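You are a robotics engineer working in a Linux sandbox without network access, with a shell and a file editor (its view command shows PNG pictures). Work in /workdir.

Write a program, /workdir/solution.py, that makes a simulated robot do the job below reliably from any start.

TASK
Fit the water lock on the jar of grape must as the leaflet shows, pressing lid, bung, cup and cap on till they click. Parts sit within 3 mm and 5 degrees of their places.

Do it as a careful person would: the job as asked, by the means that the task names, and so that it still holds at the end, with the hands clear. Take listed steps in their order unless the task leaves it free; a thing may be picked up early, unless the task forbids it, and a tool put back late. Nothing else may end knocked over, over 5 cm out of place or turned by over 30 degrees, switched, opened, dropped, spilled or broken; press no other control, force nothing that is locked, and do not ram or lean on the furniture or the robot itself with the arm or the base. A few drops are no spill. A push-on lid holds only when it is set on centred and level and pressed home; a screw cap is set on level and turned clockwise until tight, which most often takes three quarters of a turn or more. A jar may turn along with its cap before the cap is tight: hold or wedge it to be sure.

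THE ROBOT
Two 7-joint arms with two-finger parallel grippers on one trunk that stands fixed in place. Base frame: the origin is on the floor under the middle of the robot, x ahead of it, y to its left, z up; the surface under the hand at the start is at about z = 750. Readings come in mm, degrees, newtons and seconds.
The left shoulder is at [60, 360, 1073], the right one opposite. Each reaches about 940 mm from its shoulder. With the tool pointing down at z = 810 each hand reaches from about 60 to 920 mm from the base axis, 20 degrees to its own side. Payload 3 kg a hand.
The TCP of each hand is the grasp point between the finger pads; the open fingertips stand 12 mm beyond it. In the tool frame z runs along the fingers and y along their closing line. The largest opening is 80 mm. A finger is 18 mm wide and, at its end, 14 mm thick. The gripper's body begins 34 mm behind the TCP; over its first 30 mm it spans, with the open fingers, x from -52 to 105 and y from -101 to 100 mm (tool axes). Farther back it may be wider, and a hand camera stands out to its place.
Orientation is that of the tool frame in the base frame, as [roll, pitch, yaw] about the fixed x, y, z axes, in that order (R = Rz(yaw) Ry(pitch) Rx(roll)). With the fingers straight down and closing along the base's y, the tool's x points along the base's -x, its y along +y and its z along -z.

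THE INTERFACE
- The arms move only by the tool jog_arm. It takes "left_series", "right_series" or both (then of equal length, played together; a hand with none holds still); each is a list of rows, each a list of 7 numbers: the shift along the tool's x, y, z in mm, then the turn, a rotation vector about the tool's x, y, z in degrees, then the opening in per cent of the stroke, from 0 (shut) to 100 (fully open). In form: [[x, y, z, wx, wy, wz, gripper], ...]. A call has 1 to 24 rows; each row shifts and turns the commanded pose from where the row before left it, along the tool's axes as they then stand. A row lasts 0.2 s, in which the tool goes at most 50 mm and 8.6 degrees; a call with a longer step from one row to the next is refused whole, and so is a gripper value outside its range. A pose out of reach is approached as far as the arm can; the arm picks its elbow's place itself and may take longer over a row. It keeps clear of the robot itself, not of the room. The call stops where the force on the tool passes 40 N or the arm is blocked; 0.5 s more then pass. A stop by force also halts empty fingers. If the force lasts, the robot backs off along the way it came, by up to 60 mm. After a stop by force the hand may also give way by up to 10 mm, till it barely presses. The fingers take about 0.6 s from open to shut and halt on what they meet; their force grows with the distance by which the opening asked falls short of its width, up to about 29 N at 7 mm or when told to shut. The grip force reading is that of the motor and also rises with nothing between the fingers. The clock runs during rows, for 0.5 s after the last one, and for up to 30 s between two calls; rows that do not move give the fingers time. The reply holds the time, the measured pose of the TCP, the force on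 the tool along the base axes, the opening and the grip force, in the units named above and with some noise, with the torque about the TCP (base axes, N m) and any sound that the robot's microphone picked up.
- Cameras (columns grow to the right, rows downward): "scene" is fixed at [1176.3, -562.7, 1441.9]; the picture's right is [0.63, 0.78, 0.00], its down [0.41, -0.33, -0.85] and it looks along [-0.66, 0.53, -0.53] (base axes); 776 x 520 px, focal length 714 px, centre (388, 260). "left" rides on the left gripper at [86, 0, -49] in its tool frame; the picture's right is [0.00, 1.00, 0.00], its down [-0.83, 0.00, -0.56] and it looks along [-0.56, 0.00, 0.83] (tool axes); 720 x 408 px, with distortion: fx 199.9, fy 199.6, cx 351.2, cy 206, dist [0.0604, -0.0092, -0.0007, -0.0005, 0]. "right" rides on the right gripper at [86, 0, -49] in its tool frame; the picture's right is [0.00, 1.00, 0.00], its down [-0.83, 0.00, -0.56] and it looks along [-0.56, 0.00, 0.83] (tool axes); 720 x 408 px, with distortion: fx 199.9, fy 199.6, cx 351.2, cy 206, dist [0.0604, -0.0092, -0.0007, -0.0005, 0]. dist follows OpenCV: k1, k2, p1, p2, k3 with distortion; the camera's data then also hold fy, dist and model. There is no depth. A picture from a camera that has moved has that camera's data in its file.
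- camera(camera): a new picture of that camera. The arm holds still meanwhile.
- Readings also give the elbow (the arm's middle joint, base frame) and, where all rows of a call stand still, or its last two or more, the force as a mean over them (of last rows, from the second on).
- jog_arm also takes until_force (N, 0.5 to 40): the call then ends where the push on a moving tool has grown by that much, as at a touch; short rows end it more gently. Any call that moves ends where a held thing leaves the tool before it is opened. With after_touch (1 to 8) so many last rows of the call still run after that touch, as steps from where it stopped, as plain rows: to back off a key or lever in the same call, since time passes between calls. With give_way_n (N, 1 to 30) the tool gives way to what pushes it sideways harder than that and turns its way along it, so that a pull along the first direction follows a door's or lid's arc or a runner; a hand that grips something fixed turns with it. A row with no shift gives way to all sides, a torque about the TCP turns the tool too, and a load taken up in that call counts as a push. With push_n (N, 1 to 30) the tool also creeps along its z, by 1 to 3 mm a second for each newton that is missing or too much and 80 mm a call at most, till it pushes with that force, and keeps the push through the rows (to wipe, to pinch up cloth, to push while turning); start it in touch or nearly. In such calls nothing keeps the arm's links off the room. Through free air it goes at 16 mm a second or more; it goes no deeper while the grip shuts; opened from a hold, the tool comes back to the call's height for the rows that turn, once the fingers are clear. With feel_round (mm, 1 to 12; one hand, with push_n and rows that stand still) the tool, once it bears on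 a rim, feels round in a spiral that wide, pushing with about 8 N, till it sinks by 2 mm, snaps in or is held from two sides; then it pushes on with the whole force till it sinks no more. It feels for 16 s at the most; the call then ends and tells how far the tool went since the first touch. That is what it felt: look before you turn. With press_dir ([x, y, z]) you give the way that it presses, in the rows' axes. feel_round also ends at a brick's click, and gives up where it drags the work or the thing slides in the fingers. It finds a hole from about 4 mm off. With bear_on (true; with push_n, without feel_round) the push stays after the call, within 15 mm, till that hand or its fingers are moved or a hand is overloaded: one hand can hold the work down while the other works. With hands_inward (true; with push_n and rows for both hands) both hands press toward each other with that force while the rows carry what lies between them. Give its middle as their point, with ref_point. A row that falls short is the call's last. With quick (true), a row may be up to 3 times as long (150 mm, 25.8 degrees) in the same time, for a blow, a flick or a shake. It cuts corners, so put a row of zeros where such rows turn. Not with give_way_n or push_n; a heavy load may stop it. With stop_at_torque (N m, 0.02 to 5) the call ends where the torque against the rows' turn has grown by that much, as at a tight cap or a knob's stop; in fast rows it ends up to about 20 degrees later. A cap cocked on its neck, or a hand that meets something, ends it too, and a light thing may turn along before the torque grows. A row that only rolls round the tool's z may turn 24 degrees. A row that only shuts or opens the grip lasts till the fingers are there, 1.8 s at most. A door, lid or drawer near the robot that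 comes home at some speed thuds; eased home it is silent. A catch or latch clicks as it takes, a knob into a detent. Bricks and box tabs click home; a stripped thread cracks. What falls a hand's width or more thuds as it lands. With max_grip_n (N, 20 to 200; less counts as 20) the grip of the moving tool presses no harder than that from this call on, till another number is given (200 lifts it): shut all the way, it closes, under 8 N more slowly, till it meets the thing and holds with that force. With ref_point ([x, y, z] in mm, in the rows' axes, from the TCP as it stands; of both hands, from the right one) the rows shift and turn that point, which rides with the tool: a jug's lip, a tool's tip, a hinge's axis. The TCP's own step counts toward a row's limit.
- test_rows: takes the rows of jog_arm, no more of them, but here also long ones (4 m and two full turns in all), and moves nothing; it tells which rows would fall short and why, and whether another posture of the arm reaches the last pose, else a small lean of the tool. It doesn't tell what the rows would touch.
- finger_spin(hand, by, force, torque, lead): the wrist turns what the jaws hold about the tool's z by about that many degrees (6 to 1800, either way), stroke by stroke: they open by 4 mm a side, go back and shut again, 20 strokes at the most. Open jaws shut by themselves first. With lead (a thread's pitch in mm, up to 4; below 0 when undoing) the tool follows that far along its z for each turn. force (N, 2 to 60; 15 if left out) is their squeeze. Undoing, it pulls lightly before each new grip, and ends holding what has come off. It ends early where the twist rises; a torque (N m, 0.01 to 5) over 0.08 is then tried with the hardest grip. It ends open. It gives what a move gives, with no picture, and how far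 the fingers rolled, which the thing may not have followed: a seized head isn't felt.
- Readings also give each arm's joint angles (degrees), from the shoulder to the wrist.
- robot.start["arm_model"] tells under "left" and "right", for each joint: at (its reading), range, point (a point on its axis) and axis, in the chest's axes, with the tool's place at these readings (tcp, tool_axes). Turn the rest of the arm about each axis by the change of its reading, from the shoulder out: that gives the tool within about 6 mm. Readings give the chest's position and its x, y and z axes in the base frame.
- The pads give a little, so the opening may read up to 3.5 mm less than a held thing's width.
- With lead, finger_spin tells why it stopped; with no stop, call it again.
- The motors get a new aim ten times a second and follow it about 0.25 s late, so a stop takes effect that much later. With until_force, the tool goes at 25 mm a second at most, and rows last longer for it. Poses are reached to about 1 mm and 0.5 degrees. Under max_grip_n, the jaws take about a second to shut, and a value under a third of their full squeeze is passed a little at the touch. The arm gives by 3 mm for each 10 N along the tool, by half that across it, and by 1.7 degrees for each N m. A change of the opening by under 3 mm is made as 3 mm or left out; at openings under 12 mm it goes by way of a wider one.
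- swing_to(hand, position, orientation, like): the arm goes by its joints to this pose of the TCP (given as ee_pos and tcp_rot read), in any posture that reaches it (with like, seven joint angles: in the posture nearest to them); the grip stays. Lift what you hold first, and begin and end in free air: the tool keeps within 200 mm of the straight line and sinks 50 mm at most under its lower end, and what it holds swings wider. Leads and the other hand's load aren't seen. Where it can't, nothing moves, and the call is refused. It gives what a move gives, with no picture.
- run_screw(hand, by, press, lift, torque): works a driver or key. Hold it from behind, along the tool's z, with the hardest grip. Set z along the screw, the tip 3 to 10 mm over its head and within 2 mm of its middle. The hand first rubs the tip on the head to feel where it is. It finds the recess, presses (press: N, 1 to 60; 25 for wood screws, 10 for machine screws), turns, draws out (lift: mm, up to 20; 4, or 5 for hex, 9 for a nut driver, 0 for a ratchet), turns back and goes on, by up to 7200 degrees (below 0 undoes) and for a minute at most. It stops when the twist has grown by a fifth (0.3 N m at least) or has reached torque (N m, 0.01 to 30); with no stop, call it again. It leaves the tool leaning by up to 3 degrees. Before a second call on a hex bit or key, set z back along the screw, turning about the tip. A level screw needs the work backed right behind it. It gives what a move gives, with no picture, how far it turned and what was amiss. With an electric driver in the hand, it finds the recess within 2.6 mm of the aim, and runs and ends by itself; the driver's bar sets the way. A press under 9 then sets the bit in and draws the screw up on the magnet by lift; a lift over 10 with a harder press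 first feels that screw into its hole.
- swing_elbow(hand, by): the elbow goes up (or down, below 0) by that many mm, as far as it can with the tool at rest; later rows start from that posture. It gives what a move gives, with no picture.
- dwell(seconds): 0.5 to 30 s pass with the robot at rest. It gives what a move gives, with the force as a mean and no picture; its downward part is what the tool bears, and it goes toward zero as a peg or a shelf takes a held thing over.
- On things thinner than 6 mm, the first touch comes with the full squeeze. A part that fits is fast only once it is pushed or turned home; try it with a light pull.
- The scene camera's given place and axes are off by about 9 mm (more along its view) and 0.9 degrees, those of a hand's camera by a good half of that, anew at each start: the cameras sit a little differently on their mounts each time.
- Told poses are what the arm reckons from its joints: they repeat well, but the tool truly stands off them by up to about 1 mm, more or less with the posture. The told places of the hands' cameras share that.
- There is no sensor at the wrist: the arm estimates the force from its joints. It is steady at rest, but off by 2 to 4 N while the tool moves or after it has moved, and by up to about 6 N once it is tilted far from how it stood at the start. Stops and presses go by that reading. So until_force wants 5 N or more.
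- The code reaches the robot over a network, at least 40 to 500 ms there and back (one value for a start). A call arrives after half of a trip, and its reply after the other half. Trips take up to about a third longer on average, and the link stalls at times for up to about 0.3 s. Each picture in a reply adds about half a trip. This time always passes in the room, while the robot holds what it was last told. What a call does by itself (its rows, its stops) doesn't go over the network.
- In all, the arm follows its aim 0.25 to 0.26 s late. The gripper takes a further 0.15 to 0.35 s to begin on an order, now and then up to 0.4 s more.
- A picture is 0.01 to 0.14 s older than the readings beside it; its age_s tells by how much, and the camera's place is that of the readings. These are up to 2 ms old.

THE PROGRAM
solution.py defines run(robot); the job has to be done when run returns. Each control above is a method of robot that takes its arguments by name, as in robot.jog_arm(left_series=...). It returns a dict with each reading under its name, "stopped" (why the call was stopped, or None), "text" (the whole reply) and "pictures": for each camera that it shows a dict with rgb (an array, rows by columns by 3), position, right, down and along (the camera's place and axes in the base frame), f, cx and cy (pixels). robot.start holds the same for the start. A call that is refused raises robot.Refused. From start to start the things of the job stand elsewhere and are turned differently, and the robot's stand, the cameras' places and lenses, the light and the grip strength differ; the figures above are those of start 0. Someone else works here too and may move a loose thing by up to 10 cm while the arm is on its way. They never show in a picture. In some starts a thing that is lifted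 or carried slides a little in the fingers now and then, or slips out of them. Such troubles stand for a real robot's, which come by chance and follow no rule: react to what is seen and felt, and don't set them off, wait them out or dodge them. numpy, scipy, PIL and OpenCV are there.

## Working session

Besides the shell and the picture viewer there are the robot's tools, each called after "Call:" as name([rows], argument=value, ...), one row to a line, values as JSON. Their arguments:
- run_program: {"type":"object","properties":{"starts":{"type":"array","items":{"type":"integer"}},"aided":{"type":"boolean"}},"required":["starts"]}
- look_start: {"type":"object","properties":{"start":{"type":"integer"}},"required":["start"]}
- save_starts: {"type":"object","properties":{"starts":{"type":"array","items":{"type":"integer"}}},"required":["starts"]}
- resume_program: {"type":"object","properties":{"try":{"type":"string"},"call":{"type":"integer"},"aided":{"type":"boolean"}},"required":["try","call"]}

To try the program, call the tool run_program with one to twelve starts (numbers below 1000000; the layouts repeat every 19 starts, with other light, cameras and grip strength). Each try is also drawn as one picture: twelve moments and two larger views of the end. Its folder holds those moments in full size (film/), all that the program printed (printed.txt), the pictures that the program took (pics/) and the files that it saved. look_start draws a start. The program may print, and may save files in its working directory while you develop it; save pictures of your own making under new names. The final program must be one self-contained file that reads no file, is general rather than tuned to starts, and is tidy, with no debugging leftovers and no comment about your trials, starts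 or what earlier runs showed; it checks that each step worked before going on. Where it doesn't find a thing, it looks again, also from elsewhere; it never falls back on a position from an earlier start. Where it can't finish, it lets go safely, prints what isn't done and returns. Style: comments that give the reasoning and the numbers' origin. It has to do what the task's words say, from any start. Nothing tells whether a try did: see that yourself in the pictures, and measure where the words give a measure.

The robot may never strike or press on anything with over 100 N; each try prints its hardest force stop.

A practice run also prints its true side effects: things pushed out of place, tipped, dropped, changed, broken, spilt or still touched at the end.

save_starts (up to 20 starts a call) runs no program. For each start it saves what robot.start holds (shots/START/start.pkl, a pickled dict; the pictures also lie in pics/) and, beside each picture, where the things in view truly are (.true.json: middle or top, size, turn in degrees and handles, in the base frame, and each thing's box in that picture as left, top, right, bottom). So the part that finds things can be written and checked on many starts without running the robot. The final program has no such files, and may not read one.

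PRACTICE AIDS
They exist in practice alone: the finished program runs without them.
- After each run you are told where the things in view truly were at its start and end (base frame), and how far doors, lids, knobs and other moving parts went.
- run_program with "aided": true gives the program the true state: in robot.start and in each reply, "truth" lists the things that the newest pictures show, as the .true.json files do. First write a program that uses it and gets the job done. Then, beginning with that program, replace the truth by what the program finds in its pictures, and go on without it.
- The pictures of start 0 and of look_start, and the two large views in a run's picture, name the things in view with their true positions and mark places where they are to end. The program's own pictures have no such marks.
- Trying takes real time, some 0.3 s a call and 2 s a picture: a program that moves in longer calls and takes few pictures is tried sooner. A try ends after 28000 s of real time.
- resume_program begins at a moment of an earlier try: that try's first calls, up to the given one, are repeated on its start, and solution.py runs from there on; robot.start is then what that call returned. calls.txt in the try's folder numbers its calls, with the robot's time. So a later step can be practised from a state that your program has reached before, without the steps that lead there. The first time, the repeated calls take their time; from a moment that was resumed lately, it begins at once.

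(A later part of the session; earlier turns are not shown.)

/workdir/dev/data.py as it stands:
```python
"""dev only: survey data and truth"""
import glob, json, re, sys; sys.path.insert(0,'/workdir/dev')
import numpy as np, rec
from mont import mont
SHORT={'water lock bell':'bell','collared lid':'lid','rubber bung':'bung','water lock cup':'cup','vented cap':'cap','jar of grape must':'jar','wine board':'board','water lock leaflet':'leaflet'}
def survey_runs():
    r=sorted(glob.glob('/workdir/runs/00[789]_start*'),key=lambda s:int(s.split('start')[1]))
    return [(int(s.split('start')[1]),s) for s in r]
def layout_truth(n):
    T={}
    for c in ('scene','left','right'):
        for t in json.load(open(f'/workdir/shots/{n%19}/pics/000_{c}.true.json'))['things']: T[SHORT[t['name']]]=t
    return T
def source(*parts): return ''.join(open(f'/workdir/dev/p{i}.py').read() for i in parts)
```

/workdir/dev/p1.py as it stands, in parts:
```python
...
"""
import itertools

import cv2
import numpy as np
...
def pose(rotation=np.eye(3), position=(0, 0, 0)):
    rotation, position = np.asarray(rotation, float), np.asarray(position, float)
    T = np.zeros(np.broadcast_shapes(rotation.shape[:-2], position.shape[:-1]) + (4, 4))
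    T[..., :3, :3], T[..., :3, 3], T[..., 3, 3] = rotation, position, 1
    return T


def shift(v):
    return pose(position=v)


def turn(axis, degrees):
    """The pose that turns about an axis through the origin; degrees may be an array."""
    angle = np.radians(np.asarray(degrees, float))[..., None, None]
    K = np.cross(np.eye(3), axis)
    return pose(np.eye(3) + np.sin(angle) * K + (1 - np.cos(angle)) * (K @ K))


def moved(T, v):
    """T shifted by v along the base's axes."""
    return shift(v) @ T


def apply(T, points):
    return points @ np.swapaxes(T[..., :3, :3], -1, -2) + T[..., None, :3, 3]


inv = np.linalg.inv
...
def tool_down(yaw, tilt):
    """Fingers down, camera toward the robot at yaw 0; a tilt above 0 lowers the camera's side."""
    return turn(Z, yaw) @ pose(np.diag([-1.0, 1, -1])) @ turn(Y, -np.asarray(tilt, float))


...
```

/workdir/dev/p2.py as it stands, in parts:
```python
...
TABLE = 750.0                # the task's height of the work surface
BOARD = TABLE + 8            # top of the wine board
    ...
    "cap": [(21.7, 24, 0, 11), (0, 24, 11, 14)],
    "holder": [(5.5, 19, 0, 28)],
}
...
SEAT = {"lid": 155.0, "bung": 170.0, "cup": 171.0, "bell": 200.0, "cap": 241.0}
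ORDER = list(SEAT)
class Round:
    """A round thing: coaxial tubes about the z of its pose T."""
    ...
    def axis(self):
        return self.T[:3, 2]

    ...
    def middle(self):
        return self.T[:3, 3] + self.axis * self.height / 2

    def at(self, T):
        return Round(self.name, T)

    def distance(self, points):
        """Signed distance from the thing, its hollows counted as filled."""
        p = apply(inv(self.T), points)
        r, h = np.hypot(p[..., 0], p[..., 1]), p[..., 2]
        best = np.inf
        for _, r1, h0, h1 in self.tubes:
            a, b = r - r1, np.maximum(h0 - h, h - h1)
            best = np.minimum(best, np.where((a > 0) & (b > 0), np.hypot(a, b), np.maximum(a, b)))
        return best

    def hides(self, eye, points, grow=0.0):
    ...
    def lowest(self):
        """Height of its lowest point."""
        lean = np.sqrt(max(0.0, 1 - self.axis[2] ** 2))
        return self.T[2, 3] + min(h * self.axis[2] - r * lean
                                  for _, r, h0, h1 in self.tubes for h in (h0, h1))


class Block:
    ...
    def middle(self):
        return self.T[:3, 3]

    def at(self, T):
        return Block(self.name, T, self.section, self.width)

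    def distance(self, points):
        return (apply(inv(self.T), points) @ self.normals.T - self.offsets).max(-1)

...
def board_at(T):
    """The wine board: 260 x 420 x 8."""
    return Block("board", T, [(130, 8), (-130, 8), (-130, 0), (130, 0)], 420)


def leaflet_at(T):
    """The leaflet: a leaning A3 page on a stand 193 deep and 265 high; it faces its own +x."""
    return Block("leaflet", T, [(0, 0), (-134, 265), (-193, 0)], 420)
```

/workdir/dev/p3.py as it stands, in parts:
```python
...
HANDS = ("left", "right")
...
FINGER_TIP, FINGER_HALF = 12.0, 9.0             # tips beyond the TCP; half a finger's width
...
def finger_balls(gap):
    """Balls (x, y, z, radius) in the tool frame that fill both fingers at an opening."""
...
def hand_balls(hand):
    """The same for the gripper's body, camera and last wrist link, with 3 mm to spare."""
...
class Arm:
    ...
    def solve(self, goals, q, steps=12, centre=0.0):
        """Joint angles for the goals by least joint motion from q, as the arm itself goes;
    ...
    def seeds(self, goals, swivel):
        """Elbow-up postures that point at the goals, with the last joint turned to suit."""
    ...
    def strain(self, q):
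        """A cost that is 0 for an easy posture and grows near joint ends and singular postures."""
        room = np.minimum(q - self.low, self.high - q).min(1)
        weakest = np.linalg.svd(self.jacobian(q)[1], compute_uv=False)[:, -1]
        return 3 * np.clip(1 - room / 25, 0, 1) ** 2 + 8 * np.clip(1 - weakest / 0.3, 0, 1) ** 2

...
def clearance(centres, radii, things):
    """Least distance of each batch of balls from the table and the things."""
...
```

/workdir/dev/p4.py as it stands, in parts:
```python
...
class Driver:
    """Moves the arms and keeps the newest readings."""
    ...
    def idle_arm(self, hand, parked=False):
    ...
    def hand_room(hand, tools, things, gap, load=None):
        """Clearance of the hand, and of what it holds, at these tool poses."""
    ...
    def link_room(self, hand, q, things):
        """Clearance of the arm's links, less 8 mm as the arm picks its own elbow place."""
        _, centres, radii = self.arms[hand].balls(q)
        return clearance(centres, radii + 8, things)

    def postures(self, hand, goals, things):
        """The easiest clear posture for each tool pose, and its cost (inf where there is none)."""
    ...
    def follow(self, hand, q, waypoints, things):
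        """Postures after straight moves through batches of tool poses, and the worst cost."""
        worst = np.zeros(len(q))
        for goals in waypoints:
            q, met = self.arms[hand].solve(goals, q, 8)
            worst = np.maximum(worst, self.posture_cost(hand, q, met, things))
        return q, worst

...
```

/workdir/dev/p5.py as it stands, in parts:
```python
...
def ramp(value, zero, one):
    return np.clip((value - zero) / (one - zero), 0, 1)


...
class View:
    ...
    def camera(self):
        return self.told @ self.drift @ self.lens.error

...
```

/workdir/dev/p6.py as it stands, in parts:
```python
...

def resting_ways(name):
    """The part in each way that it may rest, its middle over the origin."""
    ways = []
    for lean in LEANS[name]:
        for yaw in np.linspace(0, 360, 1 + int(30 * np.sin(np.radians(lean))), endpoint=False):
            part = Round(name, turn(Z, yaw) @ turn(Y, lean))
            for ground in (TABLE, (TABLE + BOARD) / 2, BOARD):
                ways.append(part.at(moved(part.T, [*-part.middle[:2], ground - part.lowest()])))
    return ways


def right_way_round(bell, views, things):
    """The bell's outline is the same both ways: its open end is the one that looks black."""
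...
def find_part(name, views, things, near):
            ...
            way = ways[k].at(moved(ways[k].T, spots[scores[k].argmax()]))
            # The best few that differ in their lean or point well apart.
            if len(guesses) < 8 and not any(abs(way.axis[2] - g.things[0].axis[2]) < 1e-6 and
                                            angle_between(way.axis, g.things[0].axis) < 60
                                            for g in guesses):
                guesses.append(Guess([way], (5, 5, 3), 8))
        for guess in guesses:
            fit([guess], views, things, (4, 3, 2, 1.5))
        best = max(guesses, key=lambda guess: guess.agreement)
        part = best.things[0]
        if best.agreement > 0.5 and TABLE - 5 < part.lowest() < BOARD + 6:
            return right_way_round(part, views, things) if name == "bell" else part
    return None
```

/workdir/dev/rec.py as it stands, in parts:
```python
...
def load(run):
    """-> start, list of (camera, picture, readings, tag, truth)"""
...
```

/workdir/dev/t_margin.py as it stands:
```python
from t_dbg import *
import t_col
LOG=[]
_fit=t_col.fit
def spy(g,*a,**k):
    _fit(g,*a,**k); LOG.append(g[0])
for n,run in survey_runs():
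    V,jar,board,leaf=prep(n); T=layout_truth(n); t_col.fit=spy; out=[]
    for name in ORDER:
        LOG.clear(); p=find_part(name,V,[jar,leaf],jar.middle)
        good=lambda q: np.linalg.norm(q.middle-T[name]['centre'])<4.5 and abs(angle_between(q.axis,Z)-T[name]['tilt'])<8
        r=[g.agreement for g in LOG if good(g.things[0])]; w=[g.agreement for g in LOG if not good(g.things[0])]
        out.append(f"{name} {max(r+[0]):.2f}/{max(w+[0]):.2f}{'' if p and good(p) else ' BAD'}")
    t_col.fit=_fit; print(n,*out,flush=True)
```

```bash
cd /workdir/dev
python - <<'E'
s=open('p6.py').read()
old=s[s.index("        best = max(guesses, key="):]
new='''        resting = [g for g in guesses if TABLE - 4 < g.things[0].lowest() < BOARD + 5]
        best = max(resting, key=lambda guess: guess.agreement, default=None)
        if best and best.agreement > FOUND[name]:
            return right_way_round(best.things[0], views, things) if name == "bell" else best.things[0]
    return None
'''
s=s.replace(old,new)
s=s.replace('''def resting_ways(name):''','''# The share of a part's outline that must be met in the pictures; the clear cup's edges are faint.
FOUND = {"lid": 0.55, "bung": 0.6, "cup": 0.42, "bell": 0.55, "cap": 0.6}


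def resting_ways(name):''')
open('p6.py','w').write(s)
s=open('p1.py').read()
s=s.replace("import itertools\n","import itertools\nfrom collections import namedtuple\n")
open('p1.py','w').write(s)
s=open('p2.py').read()
s=s.replace('"holder": [(5.5, 19, 0, 28)]','"holder": [(5.5, 18, 0, 28)]')
open('p2.py','w').write(s)
E
cat > p7.py <<'E'
# ------------------------------------------------------------------------------ choosing grasps

# The band that the jaws take, as (radius, from, to), and the least and the wanted length of it
# on the pads.  The bell is taken by its very top: the fingers must stay out of the cup.
BAND = {"lid": (19, 13, 29, 9, 13), "bung": (17, 14, 26, 6, 9), "cup": (21, 26, 81, 12, 18),
        "bell": (11.5, 0, 40, 6, 8), "cap": (24, 0, 14, 7, 10)}
APPROACH = 55.0              # the hand comes straight down, and goes straight up, this far

# Grips are tool poses in the part's frame; lean is the tool's tilt against the part's axis.
Grips = namedtuple("Grips", "poses leans costs")
Hold = namedtuple("Hold", "cost hand grip lean tool opening above")


def some(grips, which):
    return Grips(*(values[which] for values in grips))


def cheapest_per(groups, costs):
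    """Index of the least finite cost in each group; groups has a row of keys for each cost."""
    order = np.argsort(costs)[:np.isfinite(costs).sum()]
    return order[np.unique(groups[order], axis=0, return_index=True)[1]]


def want(room, least, enough):
    """A cost of 1 at the least room that will do, 0 with enough, and no way with less."""
    return np.where(room < least, np.inf, ramp(room, enough, least) ** 2)


def all_grips(name):
    """Every way to close the jaws across a part's band, short of the roll round its axis."""
    radius, low, high, least, wanted = BAND[name]
    lean, across, up = (a.ravel() for a in np.meshgrid(
        np.arange(-170, 181, 10), np.arange(-9, 10, 3), np.arange(low - 9, high + 10, 1.5)))
    poses = pose(tool_down(0, lean)[:, :3, :3], np.outer(across, X) + np.outer(up, Z))
    line = apply(inv(poses), np.outer(np.arange(low + 0.25, high, 0.5), Z))
    # The pads are 18 x 21 mm; their outer 2 mm are left for errors.
    on_pad = (np.abs(line[..., 0]) < FINGER_HALF - 2) & (np.abs(line[..., 2] - 2) < 9)
    off_middle = np.sum(on_pad * np.abs(line[..., 0]), 1) / on_pad.sum(1).clip(1)
    grips = Grips(poses, lean, want(on_pad.sum(1) / 2, least, wanted) + off_middle / 8)
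    grips = some(grips, np.isfinite(grips.costs))
    room = Driver.hand_room("left", moved(grips.poses, 1000 * Z), [Round(name, shift(1000 * Z))],
                            2 * radius + 8)
    return some(grips._replace(costs=grips.costs + want(room, 1.5, 3)), room >= 1.5)


def seating_grips(name, seat, stack):
    """The grips with which the hand stays clear of the stack when the part is on its seat."""
    grips = all_grips(name)
    grips = some(grips, (grips.leans >= -40) & (grips.leans <= 80))
    room = np.minimum(*(Driver.hand_room("left", seat.T @ grips.poses, stack, 2 * BAND[name][0] + more)
                        for more in (0, 12)))
    # Straight grips press best, and with a lean under 0 the part hides its seat from the camera.
    costs = grips.costs + want(room, 1.5, 3) + (grips.leans / np.where(grips.leans < 0, 25, 50)) ** 2
    if name == "bell":
        costs += ramp(room, 12, 0)             # the more room there is, the less far it will drop
    return some(grips._replace(costs=costs), np.isfinite(costs))


def holds(driver, hand, part, grips, things):
    """For each lean, the best of these grips with which a hand can take or leave the part."""
    width = 2 * BAND[part.name][0]
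    rolls = np.arange(0, 360, 15)
    which, roll = (a.ravel() for a in np.meshgrid(np.arange(len(grips.poses)), rolls))
    tools = part.T @ turn(Z, roll) @ grips.poses[which]
    floors = [thing for thing in things if thing.name == "board"]
    others = [thing for thing in things if thing.name != "board"]

    # First only the fingertips' corners against the ground, as that is quick.
    corners = np.array([(x, s * (width / 2 + y), FINGER_TIP) for x in (-FINGER_HALF, FINGER_HALF)
                        for s in (-1, 1) for y in (0, 20)])
    costs = grips.costs[which] + want(clearance(apply(tools, corners), 0, floors), 1.8, 3.5)
    costs[tools[:, 2, 2] > -0.1] = np.inf
    groups = np.column_stack([grips.leans[which], roll, grips.poses[which, 2, 3] // 7])
    keep = cheapest_per(groups, costs)
    which, tools, groups, costs = which[keep], tools[keep], groups[keep], costs[keep]

    # The open jaws share the room there is between the part and its neighbours.
    way = [moved(tools, up * Z) for up in (0, 15, 35, APPROACH)]
    body = hand_balls(hand)
    costs += 2 * want(np.min([clearance(apply(T, body[:, :3]), body[:, 3], things) for T in way], 0), 1, 12)
    openings, margins, room = width + np.array([7, 12, 18, 26]), [], np.inf
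    for opening in (width + 2, *openings):
        balls = finger_balls(opening)
        centres = np.hstack([apply(T, balls[:, :3]) for T in way[:2]])
        radii = np.tile(balls[:, 3], 2)
        on_ground = clearance(centres, radii, floors) < 0.5
        room = np.minimum(room, np.where(on_ground, -1, clearance(centres + 100 * Z, radii, [
            thing.at(moved(thing.T, 100 * Z)) for thing in others])))
        margins.append(np.minimum(room, (opening - width) / 2))
    margins = np.array(margins[1:])
    costs += 2 * want(margins.max(0), 1.0, 8)
    keep = cheapest_per(groups[:, :2], costs)
    if not len(keep):
        return []

    q, effort = driver.postures(hand, tools[keep], things)
    above, worst = driver.follow(hand, q, [T[keep] for T in way[2:]], things)
    costs = costs[keep] + np.maximum(effort, worst)
    return [Hold(costs[i], hand, which[keep[i]], groups[keep[i], 0], tools[keep[i]],
                 openings[margins[:, keep[i]].argmax()], above[i])
            for i in cheapest_per(groups[keep, :1], costs)]


def carries(driver, takes, grips, goal, things):
    """(cost, take, leave) for those holds on a part with which it can be left at the goal."""
    found = []
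    for hand in HANDS:
        own = {take.lean: take for take in takes if take.hand == hand}
        if own:
            used = some(grips, [take.grip for take in own.values()])
            found += [(own[leave.lean].cost + leave.cost, own[leave.lean], leave) for leave in
                      holds(driver, hand, goal, used._replace(costs=0 * used.costs), things)]
    return sorted(found, key=lambda carry: carry[0])
E
cat > t_plan.py <<'E'
from data import *
import pickle,time
exec(source(1,2,3,4,5,6,7))
class R: pass
def scene(n):
    S=pickle.load(open('scenes.pkl','rb'))[n]
    return {k:(board_at(T) if k=='board' else leaflet_at(T) if k=='leaflet' else Round(k,T)) for k,T in S.items()}
def driver(n):
    r=R(); r.start=pickle.load(open(f'../shots/{n}/start.pkl','rb')); return Driver(r)
if __name__=='__main__':
  for n in map(int,sys.argv[1:]):
    S=scene(n); d=driver(n); out=[]; t0=time.time(); stack=[S['jar']]
    for name in ORDER:
        seat=Round(name,shift([*S['jar'].T[:2,3],BOARD+SEAT[name]])); goal=seat.at(moved(seat.T,Z*(30 if name=='bell' else 0)))
        g=seating_grips(name,goal,stack); others=[t for k,t in S.items() if k!=name]
        takes=[h for hand in HANDS for h in holds(d,hand,S[name],g,others)]
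        c=carries(d,takes,g,goal,others)
        if c:
            c,t,l=c[0]; out.append(f"{name} {t.hand[0]} {t.cost:.1f}+{l.cost:.1f} l{t.lean:.0f} o{t.opening-2*BAND[name][0]:.0f} p{g.poses[t.grip][[0,2],3]}")
        else: out.append(f"{name} NONE({len(takes)})")
        S[name]=seat; stack.append(seat)
    print(n,'%.0fs'%(time.time()-t0),*out,sep=' | ',flush=True)
E
python t_find.py >/dev/null; (python t_plan.py 0 1 2 3 4 5 6 7 8 9 > a.txt & python t_plan.py 10 11 12 13 14 15 16 17 18 > b.txt; wait); cat a.txt b.txt
```

```text
0 | 6s | lid r 0.2+0.3 l0 o26 p[ 0. 28.] | bung r 1.6+1.0 l10 o26 p[ 0.  30.5] | cup l 1.1+0.0 l40 o26 p[-3.  75.5] | bell r 0.5+0.0 l0 o26 p[ 0.  43.5] | cap l 0.1+0.8 l0 o26 p[ 0. 15.]
1 | 4s | lid r 0.2+0.4 l0 o26 p[ 0. 28.] | bung r 2.9+1.4 l-20 o26 p[ 0.  30.5] | cup l 1.2+0.1 l40 o18 p[-3. 77.] | bell l 1.1+0.1 l30 o26 p[-3.  43.5] | cap l 1.2+0.8 l10 o26 p[ 0.  16.5]
2 | 3s | lid r 2.1+0.2 l30 o26 p[ 0. 31.] | bung NONE(0) | cup l 4.0+0.2 l80 o18 p[-9. 68.] | bell NONE(0) | cap l 0.8+0.9 l0 o26 p[ 0.  16.5]
3 | 5s | lid r 0.2+0.4 l0 o26 p[ 0. 28.] | bung l 0.9+1.0 l10 o26 p[ 0.  30.5] | cup l 1.5+0.1 l50 o26 p[-3.  60.5] | bell r 0.3+0.0 l0 o26 p[ 0.  43.5] | cap l 0.4+0.8 l0 o26 p[ 0.  16.5]
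4 | 3s | lid r 0.2+0.4 l0 o26 p[ 0. 28.] | bung r 2.5+1.0 l30 o26 p[ 0. 32.] | cup r 2.2+0.0 l40 o12 p[-3. 77.] | bell NONE(0) | cap l 4.0+0.8 l-40 o26 p[ 3. 18.]
5 | 4s | lid r 0.5+0.4 l0 o26 p[ 0. 28.] | bung l 1.2+1.0 l10 o26 p[ 0.  30.5] | cup l 2.0+0.3 l60 o26 p[-6. 41.] | bell r 1.2+0.1 l30 o26 p[-3.  43.5] | cap l 0.3+0.8 l0 o26 p[ 0. 15.]
6 | 5s | lid r 0.5+0.3 l0 o26 p[ 0. 28.] | bung r 0.2+1.2 l0 o26 p[ 0. 29.] | cup l 2.0+0.1 l60 o26 p[-6. 44.] | bell r 1.3+0.1 l30 o26 p[-3.  43.5] | cap l 3.0+0.8 l-10 o26 p[ 3.  16.5]
7 | 4s | lid l 0.2+0.3 l0 o26 p[ 0. 28.] | bung l 0.2+1.2 l0 o26 p[ 0. 29.] | cup NONE(0) | bell r 1.5+0.4 l40 o26 p[-6. 42.] | cap r 0.4+0.8 l0 o26 p[ 0.  16.5]
8 | 5s | lid r 0.2+0.3 l0 o26 p[ 0. 28.] | bung l 0.4+1.2 l0 o26 p[ 0. 29.] | cup l 4.7+0.2 l80 o7 p[-9. 77.] | bell r 0.8+0.0 l10 o26 p[ 0.  43.5] | cap l 4.4+0.8 l-30 o26 p[ 0.  19.5]
9 | 5s | lid l 0.2+0.4 l0 o26 p[ 0. 28.] | bung r 0.2+1.2 l0 o26 p[ 0. 29.] | cup r 1.0+0.1 l40 o26 p[-3.  75.5] | bell r 0.3+0.0 l0 o26 p[ 0.  43.5] | cap l 0.3+0.8 l10 o26 p[ 0. 15.]
10 | 5s | lid r 0.2+0.3 l0 o26 p[ 0. 28.] | bung r 1.5+1.2 l0 o26 p[ 0. 29.] | cup l 1.5+0.1 l50 o26 p[ 0. 62.] | bell l 2.9+0.6 l70 o26 p[-9. 39.] | cap l 0.4+0.8 l0 o26 p[ 0.  16.5]
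11 | 5s | lid l 1.2+0.3 l30 o26 p[ 0. 31.] | bung r 0.9+1.4 l10 o26 p[ 0.  30.5] | cup r 7.2+0.9 l80 o26 p[-9.  54.5] | bell r 1.0+0.1 l30 o26 p[-3.  43.5] | cap r 1.2+0.8 l20 o26 p[ 0.  16.5]
12 | 5s | lid r 0.2+0.3 l0 o26 p[ 0. 28.] | bung r 0.7+1.2 l0 o26 p[ 0. 29.] | cup NONE(0) | bell r 1.7+0.1 l30 o26 p[-3.  43.5] | cap l 0.3+0.8 l0 o26 p[ 0. 15.]
13 | 4s | lid l 0.2+0.3 l0 o26 p[ 0. 28.] | bung l 1.6+1.0 l30 o26 p[ 0. 32.] | cup r 1.9+0.1 l50 o26 p[ 0.  72.5] | bell r 0.3+0.0 l0 o26 p[ 0.  43.5] | cap r 0.4+0.8 l0 o18 p[ 0.  16.5]
14 | 5s | lid r 0.2+0.3 l0 o26 p[ 0. 28.] | bung r 0.3+1.2 l0 o26 p[ 0. 29.] | cup l 1.2+0.0 l40 o26 p[-3.  75.5] | bell l 0.3+0.0 l0 o26 p[ 0.  43.5] | cap r 5.0+0.9 l30 o26 p[ 0.  19.5]
15 | 5s | lid r 0.2+0.3 l0 o26 p[ 0. 28.] | bung r 0.5+1.2 l0 o26 p[ 0. 29.] | cup l 4.0+0.1 l60 o26 p[-3. 68.] | bell l 0.5+0.0 l0 o26 p[ 0.  43.5] | cap l 0.4+0.8 l0 o26 p[ 0.  16.5]
16 | 4s | lid r 0.2+0.3 l0 o26 p[ 0. 28.] | bung r 1.0+1.2 l0 o26 p[ 0. 29.] | cup l 1.2+0.1 l40 o26 p[-3. 59.] | bell l 5.1+0.1 l80 o26 p[-9.  40.5] | cap l 0.1+0.8 l0 o26 p[ 0. 15.]
17 | 5s | lid l 0.2+0.3 l0 o26 p[ 0. 28.] | bung r 1.7+1.0 l30 o26 p[ 0. 32.] | cup r 2.2+0.5 l60 o26 p[-6. 38.] | bell l 1.3+0.1 l30 o26 p[-3.  43.5] | cap l 0.3+0.8 l10 o26 p[ 0. 15.]
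18 | 5s | lid l 0.2+0.3 l0 o26 p[ 0. 28.] | bung r 0.2+1.2 l0 o18 p[ 0. 29.] | cup NONE(0) | bell r 0.3+0.0 l0 o26 p[ 0.  43.5] | cap r 0.1+0.8 l0 o26 p[ 0. 15.]
```

```bash
cd /workdir/dev; cat > t_why.py <<'E'
from t_plan import *
n=int(sys.argv[1]); name=sys.argv[2]; S=scene(n); d=driver(n); stack=[S['jar']]
print(d.arms['left'].low,d.arms['left'].high)
for k in ORDER[:ORDER.index(name)]:
    S[k]=Round(k,shift([*S['jar'].T[:2,3],BOARD+SEAT[k]])); stack.append(S[k])
others=[t for k,t in S.items() if k!=name]; part=S[name]
print(part.middle.round(),part.axis.round(2),S['jar'].middle.round())
h=float(sys.argv[3])
for hand in HANDS:
  for lean in map(int,sys.argv[4:]):
    rolls=np.arange(0,360,15); tools=part.T@turn(Z,rolls)@moved(tool_down(0,lean),h*Z)
    ok=tools[:,2,2]<-.1; tools=tools[ok]; rolls=rolls[ok]
    b=hand_balls(hand); room=clearance(apply(tools,b[:,:3]),b[:,3],others)
    arm=d.arms[hand]; out=[]
    for T,r,ro in zip(tools,rolls,room):
        if ro<-8: continue
        sw=(0,-45,45); q,met=arm.solve(np.tile(T,(3,1,1)),np.vstack([arm.seeds(T[None],s) for s in sw]),30,.15)
        lr=d.link_room(hand,q,others+[d.idle_arm(hand,True)])
        out.append(f"{r}:room{ro:.0f} "+('noIK' if not met.any() else f"link{lr[met].max():.0f} elb{q[met,3].max():.0f}"))
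    print(hand,lean,*out,sep=' | ')
E
python t_why.py 2 bung 30 0 20 -20; python t_why.py 2 bell 40 50 70 80; python t_why.py 12 cup 60 40 60 80
```

```text
[-164.  -99. -164.    6. -164.  -33. -209.] [164.  99. 164. 174. 164. 179. 119.]
[772. -93. 770.] [-0.1   0.02  0.99] [669. -26. 841.]
left | 0 | 0:room1 noIK | 105:room-5 noIK | 300:room5 noIK | 315:room2 noIK | 330:room2 noIK | 345:room3 noIK
left | 20 | 0:room24 noIK | 15:room8 noIK | 270:room-0 noIK | 285:room22 noIK | 300:room23 noIK | 315:room23 noIK | 330:room23 noIK | 345:room23 noIK
left | -20 | 90:room-0 noIK | 105:room-5 noIK | 195:room6 noIK
right | 0 | 0:room-4 link-21 elb74 | 285:room-5 link-22 elb74 | 300:room5 link-22 elb74 | 315:room2 link-22 elb74 | 330:room2 link-22 elb74 | 345:room3 link-22 elb74
right | 20 | 0:room24 noIK | 15:room8 noIK | 270:room-0 link-12 elb80 | 285:room22 link-18 elb74 | 300:room23 link-23 elb67 | 315:room23 link-29 elb59 | 330:room23 link-38 elb49 | 345:room23 link-53 elb34
right | -20 | 90:room-0 link-7 elb80 | 105:room-5 link-16 elb75 | 195:room6 noIK
[-164.  -99. -164.    6. -164.  -33. -209.] [164.  99. 164. 174. 164. 179. 119.]
[838. 191. 761.] [0.87 0.49 0.01] [669. -26. 841.]
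left | 50 | 0:room8 noIK | 15:room0 noIK | 345:room0 noIK
left | 70 | 0:room29 noIK | 15:room11 noIK | 345:room11 noIK
left | 80 | 0:room32 noIK | 15:room15 noIK | 345:room15 noIK
right | 50 | 0:room8 noIK | 15:room0 noIK | 345:room0 noIK
right | 70 | 0:room29 noIK | 15:room11 noIK | 345:room11 noIK
right | 80 | 0:room32 noIK | 15:room15 noIK | 345:room15 noIK
[-164.  -99. -164.    6. -164.  -33. -209.] [164.  99. 164. 174. 164. 179. 119.]
[486. 115. 779.] [ 0.02 -1.    0.  ] [570. -25. 841.]
left | 40
left | 60 | 30:room-1 link28 elb132
left | 80 | 0:room5 link66 elb131 | 15:room18 link93 elb138 | 30:room7 link97 elb142 | 330:room-5 link21 elb110 | 345:room-0 link41 elb122
right | 40
right | 60 | 30:room-1 noIK
right | 80 | 0:room13 link12 elb111 | 15:room18 link8 elb116 | 30:room7 link24 elb119 | 330:room-5 link-5 elb92 | 345:room6 link14 elb103
```

```bash
cd /workdir/dev; cat > t_why2.py <<'E'
from t_plan import *
n=2; name='bung'; S=scene(n); d=driver(n)
S['lid']=Round('lid',shift([*S['jar'].T[:2,3],BOARD+SEAT['lid']]))
others=[t for k,t in S.items() if k!=name]; part=S[name]; hand='right'; arm=d.arms[hand]
for lean,roll in ((0,300),(10,300),(20,285),(30,285)):
    T=moved(tool_down(roll,lean),part.T[:3,3]+30*Z); sw=np.arange(-120,121,20)
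    q,met=arm.solve(np.tile(T,(len(sw),1,1)),np.vstack([arm.seeds(T[None],s) for s in sw]),30,.15)
    print(lean,roll)
    for s,qq,m in zip(sw,q,met):
        if m: print('  ',s,qq.round(),{t.name:int(d.link_room(hand,qq[None],[t])[0]) for t in others if t.name in('jar','lid','leaflet')},arm.strain(qq[None]).round(1))
E
python t_why2.py
```

```text
0 300
   -100 [ 42.  68. -36.  64.  39.  60.  65.] {'jar': 4, 'leaflet': -17, 'lid': -12} [0.2]
   -80 [ 42.  67. -35.  64.  38.  60.  65.] {'jar': 4, 'leaflet': -18, 'lid': -12} [0.2]
   -60 [ 41.  67. -33.  64.  36.  59.  66.] {'jar': 4, 'leaflet': -19, 'lid': -11} [0.2]
   -40 [ 38.  65. -28.  64.  30.  57.  68.] {'jar': 4, 'leaflet': -16, 'lid': -11} [0.2]
   -20 [ 33.  63. -19.  65.  21.  55.  72.] {'jar': 4, 'leaflet': -22, 'lid': -11} [0.2]
   0 [26. 61. -8. 65.  9. 54. 77.] {'jar': 5, 'leaflet': -27, 'lid': -11} [0.2]
   20 [19. 61.  3. 66. -3. 54. 82.] {'jar': 6, 'leaflet': -25, 'lid': -11} [0.2]
   40 [ 13.  62.  12.  65. -13.  54.  86.] {'jar': 6, 'leaflet': -25, 'lid': -9} [0.2]
   60 [  9.  63.  18.  65. -20.  55.  89.] {'jar': 6, 'leaflet': -27, 'lid': -7} [0.2]
   80 [  8.  63.  20.  65. -22.  56.  90.] {'jar': 7, 'leaflet': -27, 'lid': -6} [0.2]
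   100 [  7.  63.  22.  65. -23.  56.  90.] {'jar': 7, 'leaflet': -28, 'lid': -6} [0.2]
   120 [-128.  -79.  120.   62.   65.   70.   58.] {'jar': 4, 'leaflet': -33, 'lid': -13} [0.3]
10 300
   -100 [ 47.  68. -40.  66.  33.  56.  70.] {'jar': -14, 'leaflet': -4, 'lid': -31} [0.1]
   -80 [ 47.  68. -40.  66.  32.  56.  70.] {'jar': -14, 'leaflet': -4, 'lid': -31} [0.1]
   -60 [ 47.  68. -38.  66.  31.  55.  71.] {'jar': -14, 'leaflet': -5, 'lid': -31} [0.1]
   -40 [ 44.  66. -33.  67.  25.  54.  73.] {'jar': -13, 'leaflet': -10, 'lid': -31} [0.1]
   -20 [ 39.  63. -25.  67.  15.  52.  77.] {'jar': -13, 'leaflet': -11, 'lid': -31} [0.1]
   0 [ 32.  61. -15.  68.   4.  51.  83.] {'jar': -11, 'leaflet': -20, 'lid': -30} [0.1]
   20 [25. 60. -4. 68. -8. 51. 88.] {'jar': -10, 'leaflet': -27, 'lid': -27} [0.1]
   40 [ 19.  60.   6.  67. -19.  53.  93.] {'jar': -9, 'leaflet': -25, 'lid': -24} [0.1]
   60 [ 14.  61.  12.  67. -26.  54.  96.] {'jar': -8, 'leaflet': -25, 'lid': -22} [0.1]
   80 [ 13.  61.  15.  67. -28.  54.  97.] {'jar': -8, 'leaflet': -26, 'lid': -21} [0.1]
   100 [ 11.  62.  17.  66. -31.  55.  98.] {'jar': -7, 'leaflet': -26, 'lid': -20} [0.2]
   120 [-124.  -79.  120.   64.   56.   64.   63.] {'jar': -15, 'leaflet': -46, 'lid': -30} [0.2]
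20 285
   -100 [ 50.  75. -47.  59.  29.  63.  91.] {'jar': -30, 'leaflet': -26, 'lid': -41} [0.6]
   -80 [ 50.  75. -47.  59.  29.  63.  91.] {'jar': -30, 'leaflet': -27, 'lid': -41} [0.6]
   -60 [ 50.  75. -46.  59.  28.  63.  91.] {'jar': -30, 'leaflet': -25, 'lid': -40} [0.6]
   -40 [ 48.  73. -42.  59.  23.  62.  93.] {'jar': -29, 'leaflet': -17, 'lid': -40} [0.6]
   -20 [ 45.  70. -35.  60.  15.  61.  96.] {'jar': -28, 'leaflet': -10, 'lid': -38} [0.7]
   0 [ 40.  67. -26.  60.   5.  60. 100.] {'jar': -27, 'leaflet': -19, 'lid': -36} [0.8]
   20 [ 34.  65. -16.  60.  -6.  60. 105.] {'jar': -24, 'leaflet': -26, 'lid': -35} [1.2]
   40 [ 29.  64.  -7.  60. -16.  61. 109.] {'jar': -21, 'leaflet': -34, 'lid': -35} [1.6]
   60 [ 25.  64.  -1.  59. -21.  62. 111.] {'jar': -20, 'leaflet': -35, 'lid': -35} [2.]
   80 [ 24.  64.   1.  59. -23.  62. 111.] {'jar': -19, 'leaflet': -35, 'lid': -34} [2.1]
   100 [ 23.  64.   3.  59. -26.  63. 112.] {'jar': -19, 'leaflet': -35, 'lid': -34} [2.2]
   120 [-124.  -83.  117.   57.   48.   69.   85.] {'jar': -29, 'leaflet': -46, 'lid': -42} [1.]
30 285
   -100 [ 52.  79. -50.  54.  23.  67.  97.] {'jar': -39, 'leaflet': -44, 'lid': -42} [1.3]
   -80 [ 52.  79. -51.  54.  23.  67.  97.] {'jar': -39, 'leaflet': -45, 'lid': -42} [1.3]
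   -60 [ 51.  79. -50.  54.  22.  67.  97.] {'jar': -39, 'leaflet': -43, 'lid': -42} [1.3]
   -40 [ 50.  77. -46.  54.  17.  66.  99.] {'jar': -38, 'leaflet': -35, 'lid': -43} [1.3]
   -20 [ 47.  75. -39.  55.  10.  65. 102.] {'jar': -35, 'leaflet': -22, 'lid': -44} [1.5]
   0 [ 43.  72. -30.  55.  -1.  65. 105.] {'jar': -36, 'leaflet': -19, 'lid': -46} [1.8]
   20 [ 37.  69. -20.  55. -11.  65. 109.] {'jar': -37, 'leaflet': -27, 'lid': -46} [2.3]
   40 [ 33.  68. -12.  54. -20.  66. 112.] {'jar': -37, 'leaflet': -34, 'lid': -45} [2.8]
   60 [ 30.  68.  -7.  54. -25.  67. 114.] {'jar': -36, 'leaflet': -38, 'lid': -43} [3.1]
   80 [ 29.  68.  -5.  54. -27.  68. 115.] {'jar': -36, 'leaflet': -40, 'lid': -43} [3.3]
   120 [-124.  -86.  115.   53.   40.   71.   92.] {'jar': -42, 'leaflet': -44, 'lid': -46} [1.9]
```

```bash
cd /workdir/dev; python - <<'E'
s=open('p2.py').read()
s=s.replace('''    def distance(self, points):
        return (apply(inv(self.T), points) @ self.normals.T - self.offsets).max(-1)
''','''    def distance(self, points):
        p = apply(inv(self.T), points)
        depth = p @ self.normals.T - self.offsets
        x, z, outside = p[..., 0], p[..., 2], np.inf
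        for (x0, z0), (dx, dz) in zip(self.section, np.roll(self.section, -1, 0) - self.section):
            u = np.clip(((x - x0) * dx + (z - z0) * dz) / (dx * dx + dz * dz), 0, 1)
            outside = np.minimum(outside, np.hypot(x - x0 - u * dx, z - z0 - u * dz))
        outside = np.hypot(outside * (depth[..., :-2].max(-1) > 0), depth[..., -2:].max(-1).clip(0))
        return np.where(outside > 0, outside, depth.max(-1))
''')
open('p2.py','w').write(s)
E
(python t_plan.py 0 1 2 3 4 5 6 7 8 9 > a.txt & python t_plan.py 10 11 12 13 14 15 16 17 18 > b.txt; wait); cat a.txt b.txt | sed 's/ p\[[^]]*\]//g; s/ o26//g'
```

```text
0 | 7s | lid r 0.2+0.3 l0 | bung r 1.4+1.0 l10 | cup l 1.1+0.0 l40 | bell r 0.3+0.0 l0 | cap l 0.1+0.8 l0
1 | 6s | lid r 0.2+0.4 l0 | bung r 1.2+1.0 l10 | cup l 1.2+0.1 l40 o18 | bell l 1.1+0.1 l30 | cap l 1.2+0.8 l10
2 | 4s | lid r 0.2+0.3 l0 | bung r 1.7+1.0 l30 | cup l 4.0+0.2 l80 o18 | bell NONE(0) | cap l 0.8+0.9 l0
3 | 6s | lid r 0.2+0.4 l0 | bung l 0.9+1.0 l10 | cup l 1.4+0.1 l40 | bell r 0.3+0.0 l0 | cap l 0.4+0.8 l0
4 | 4s | lid r 0.2+0.4 l0 | bung r 1.7+1.0 l30 | cup r 2.1+0.0 l40 o12 | bell NONE(0) | cap l 4.0+0.8 l-40
5 | 5s | lid r 0.2+0.4 l0 | bung l 1.2+1.0 l10 | cup r 2.0+0.5 l60 | bell r 1.1+0.1 l30 | cap l 0.3+0.8 l0
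6 | 5s | lid r 0.2+0.3 l0 | bung r 0.2+1.2 l0 | cup r 2.0+0.1 l60 | bell r 1.1+0.1 l30 | cap l 3.0+0.8 l-10
7 | 4s | lid l 0.2+0.3 l0 | bung l 0.2+1.2 l0 | cup NONE(0) | bell r 1.5+0.4 l40 | cap r 0.4+0.8 l0
8 | 6s | lid r 0.2+0.3 l0 | bung l 0.4+1.2 l0 | cup r 4.7+0.1 l80 o7 | bell r 0.6+0.0 l0 | cap l 3.8+0.8 l-30
9 | 6s | lid l 0.2+0.4 l0 | bung r 0.2+1.2 l0 | cup r 1.0+0.1 l40 | bell r 0.3+0.0 l0 | cap l 0.3+0.8 l10
10 | 5s | lid r 0.2+0.3 l0 | bung r 1.3+1.0 l10 | cup l 1.4+0.1 l40 | bell l 2.9+0.6 l70 | cap l 0.4+0.8 l0
11 | 6s | lid l 1.2+0.3 l30 | bung r 0.9+1.4 l10 | cup r 7.2+0.9 l80 | bell r 1.0+0.1 l30 | cap r 1.2+0.8 l20
12 | 7s | lid r 0.2+0.3 l0 | bung r 0.6+1.2 l0 | cup l 5.0+0.8 l80 o7 | bell r 1.1+0.1 l30 | cap l 0.3+0.8 l0
13 | 5s | lid l 0.2+0.3 l0 | bung l 1.6+1.0 l30 | cup r 1.9+0.1 l50 | bell r 0.3+0.0 l0 | cap r 0.4+0.8 l0 o18
14 | 6s | lid r 0.2+0.3 l0 | bung r 0.2+1.2 l0 | cup l 1.2+0.0 l40 | bell l 0.3+0.0 l0 | cap r 4.7+0.9 l30
15 | 6s | lid r 0.2+0.3 l0 | bung r 0.2+1.2 l0 | cup l 4.0+0.1 l60 | bell l 0.5+0.0 l0 | cap l 0.4+0.8 l0
16 | 4s | lid r 0.2+0.3 l0 | bung r 0.7+1.2 l0 | cup l 1.2+0.1 l40 | bell l 5.1+0.1 l80 | cap l 0.1+0.8 l0
17 | 5s | lid l 0.2+0.3 l0 | bung r 1.7+1.0 l30 | cup r 2.2+0.4 l60 | bell l 1.3+0.1 l30 | cap l 0.3+0.8 l10
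18 | 6s | lid l 0.2+0.3 l0 | bung r 0.2+1.2 l0 o18 | cup NONE(0) | bell r 0.3+0.0 l0 | cap r 0.1+0.8 l0
```

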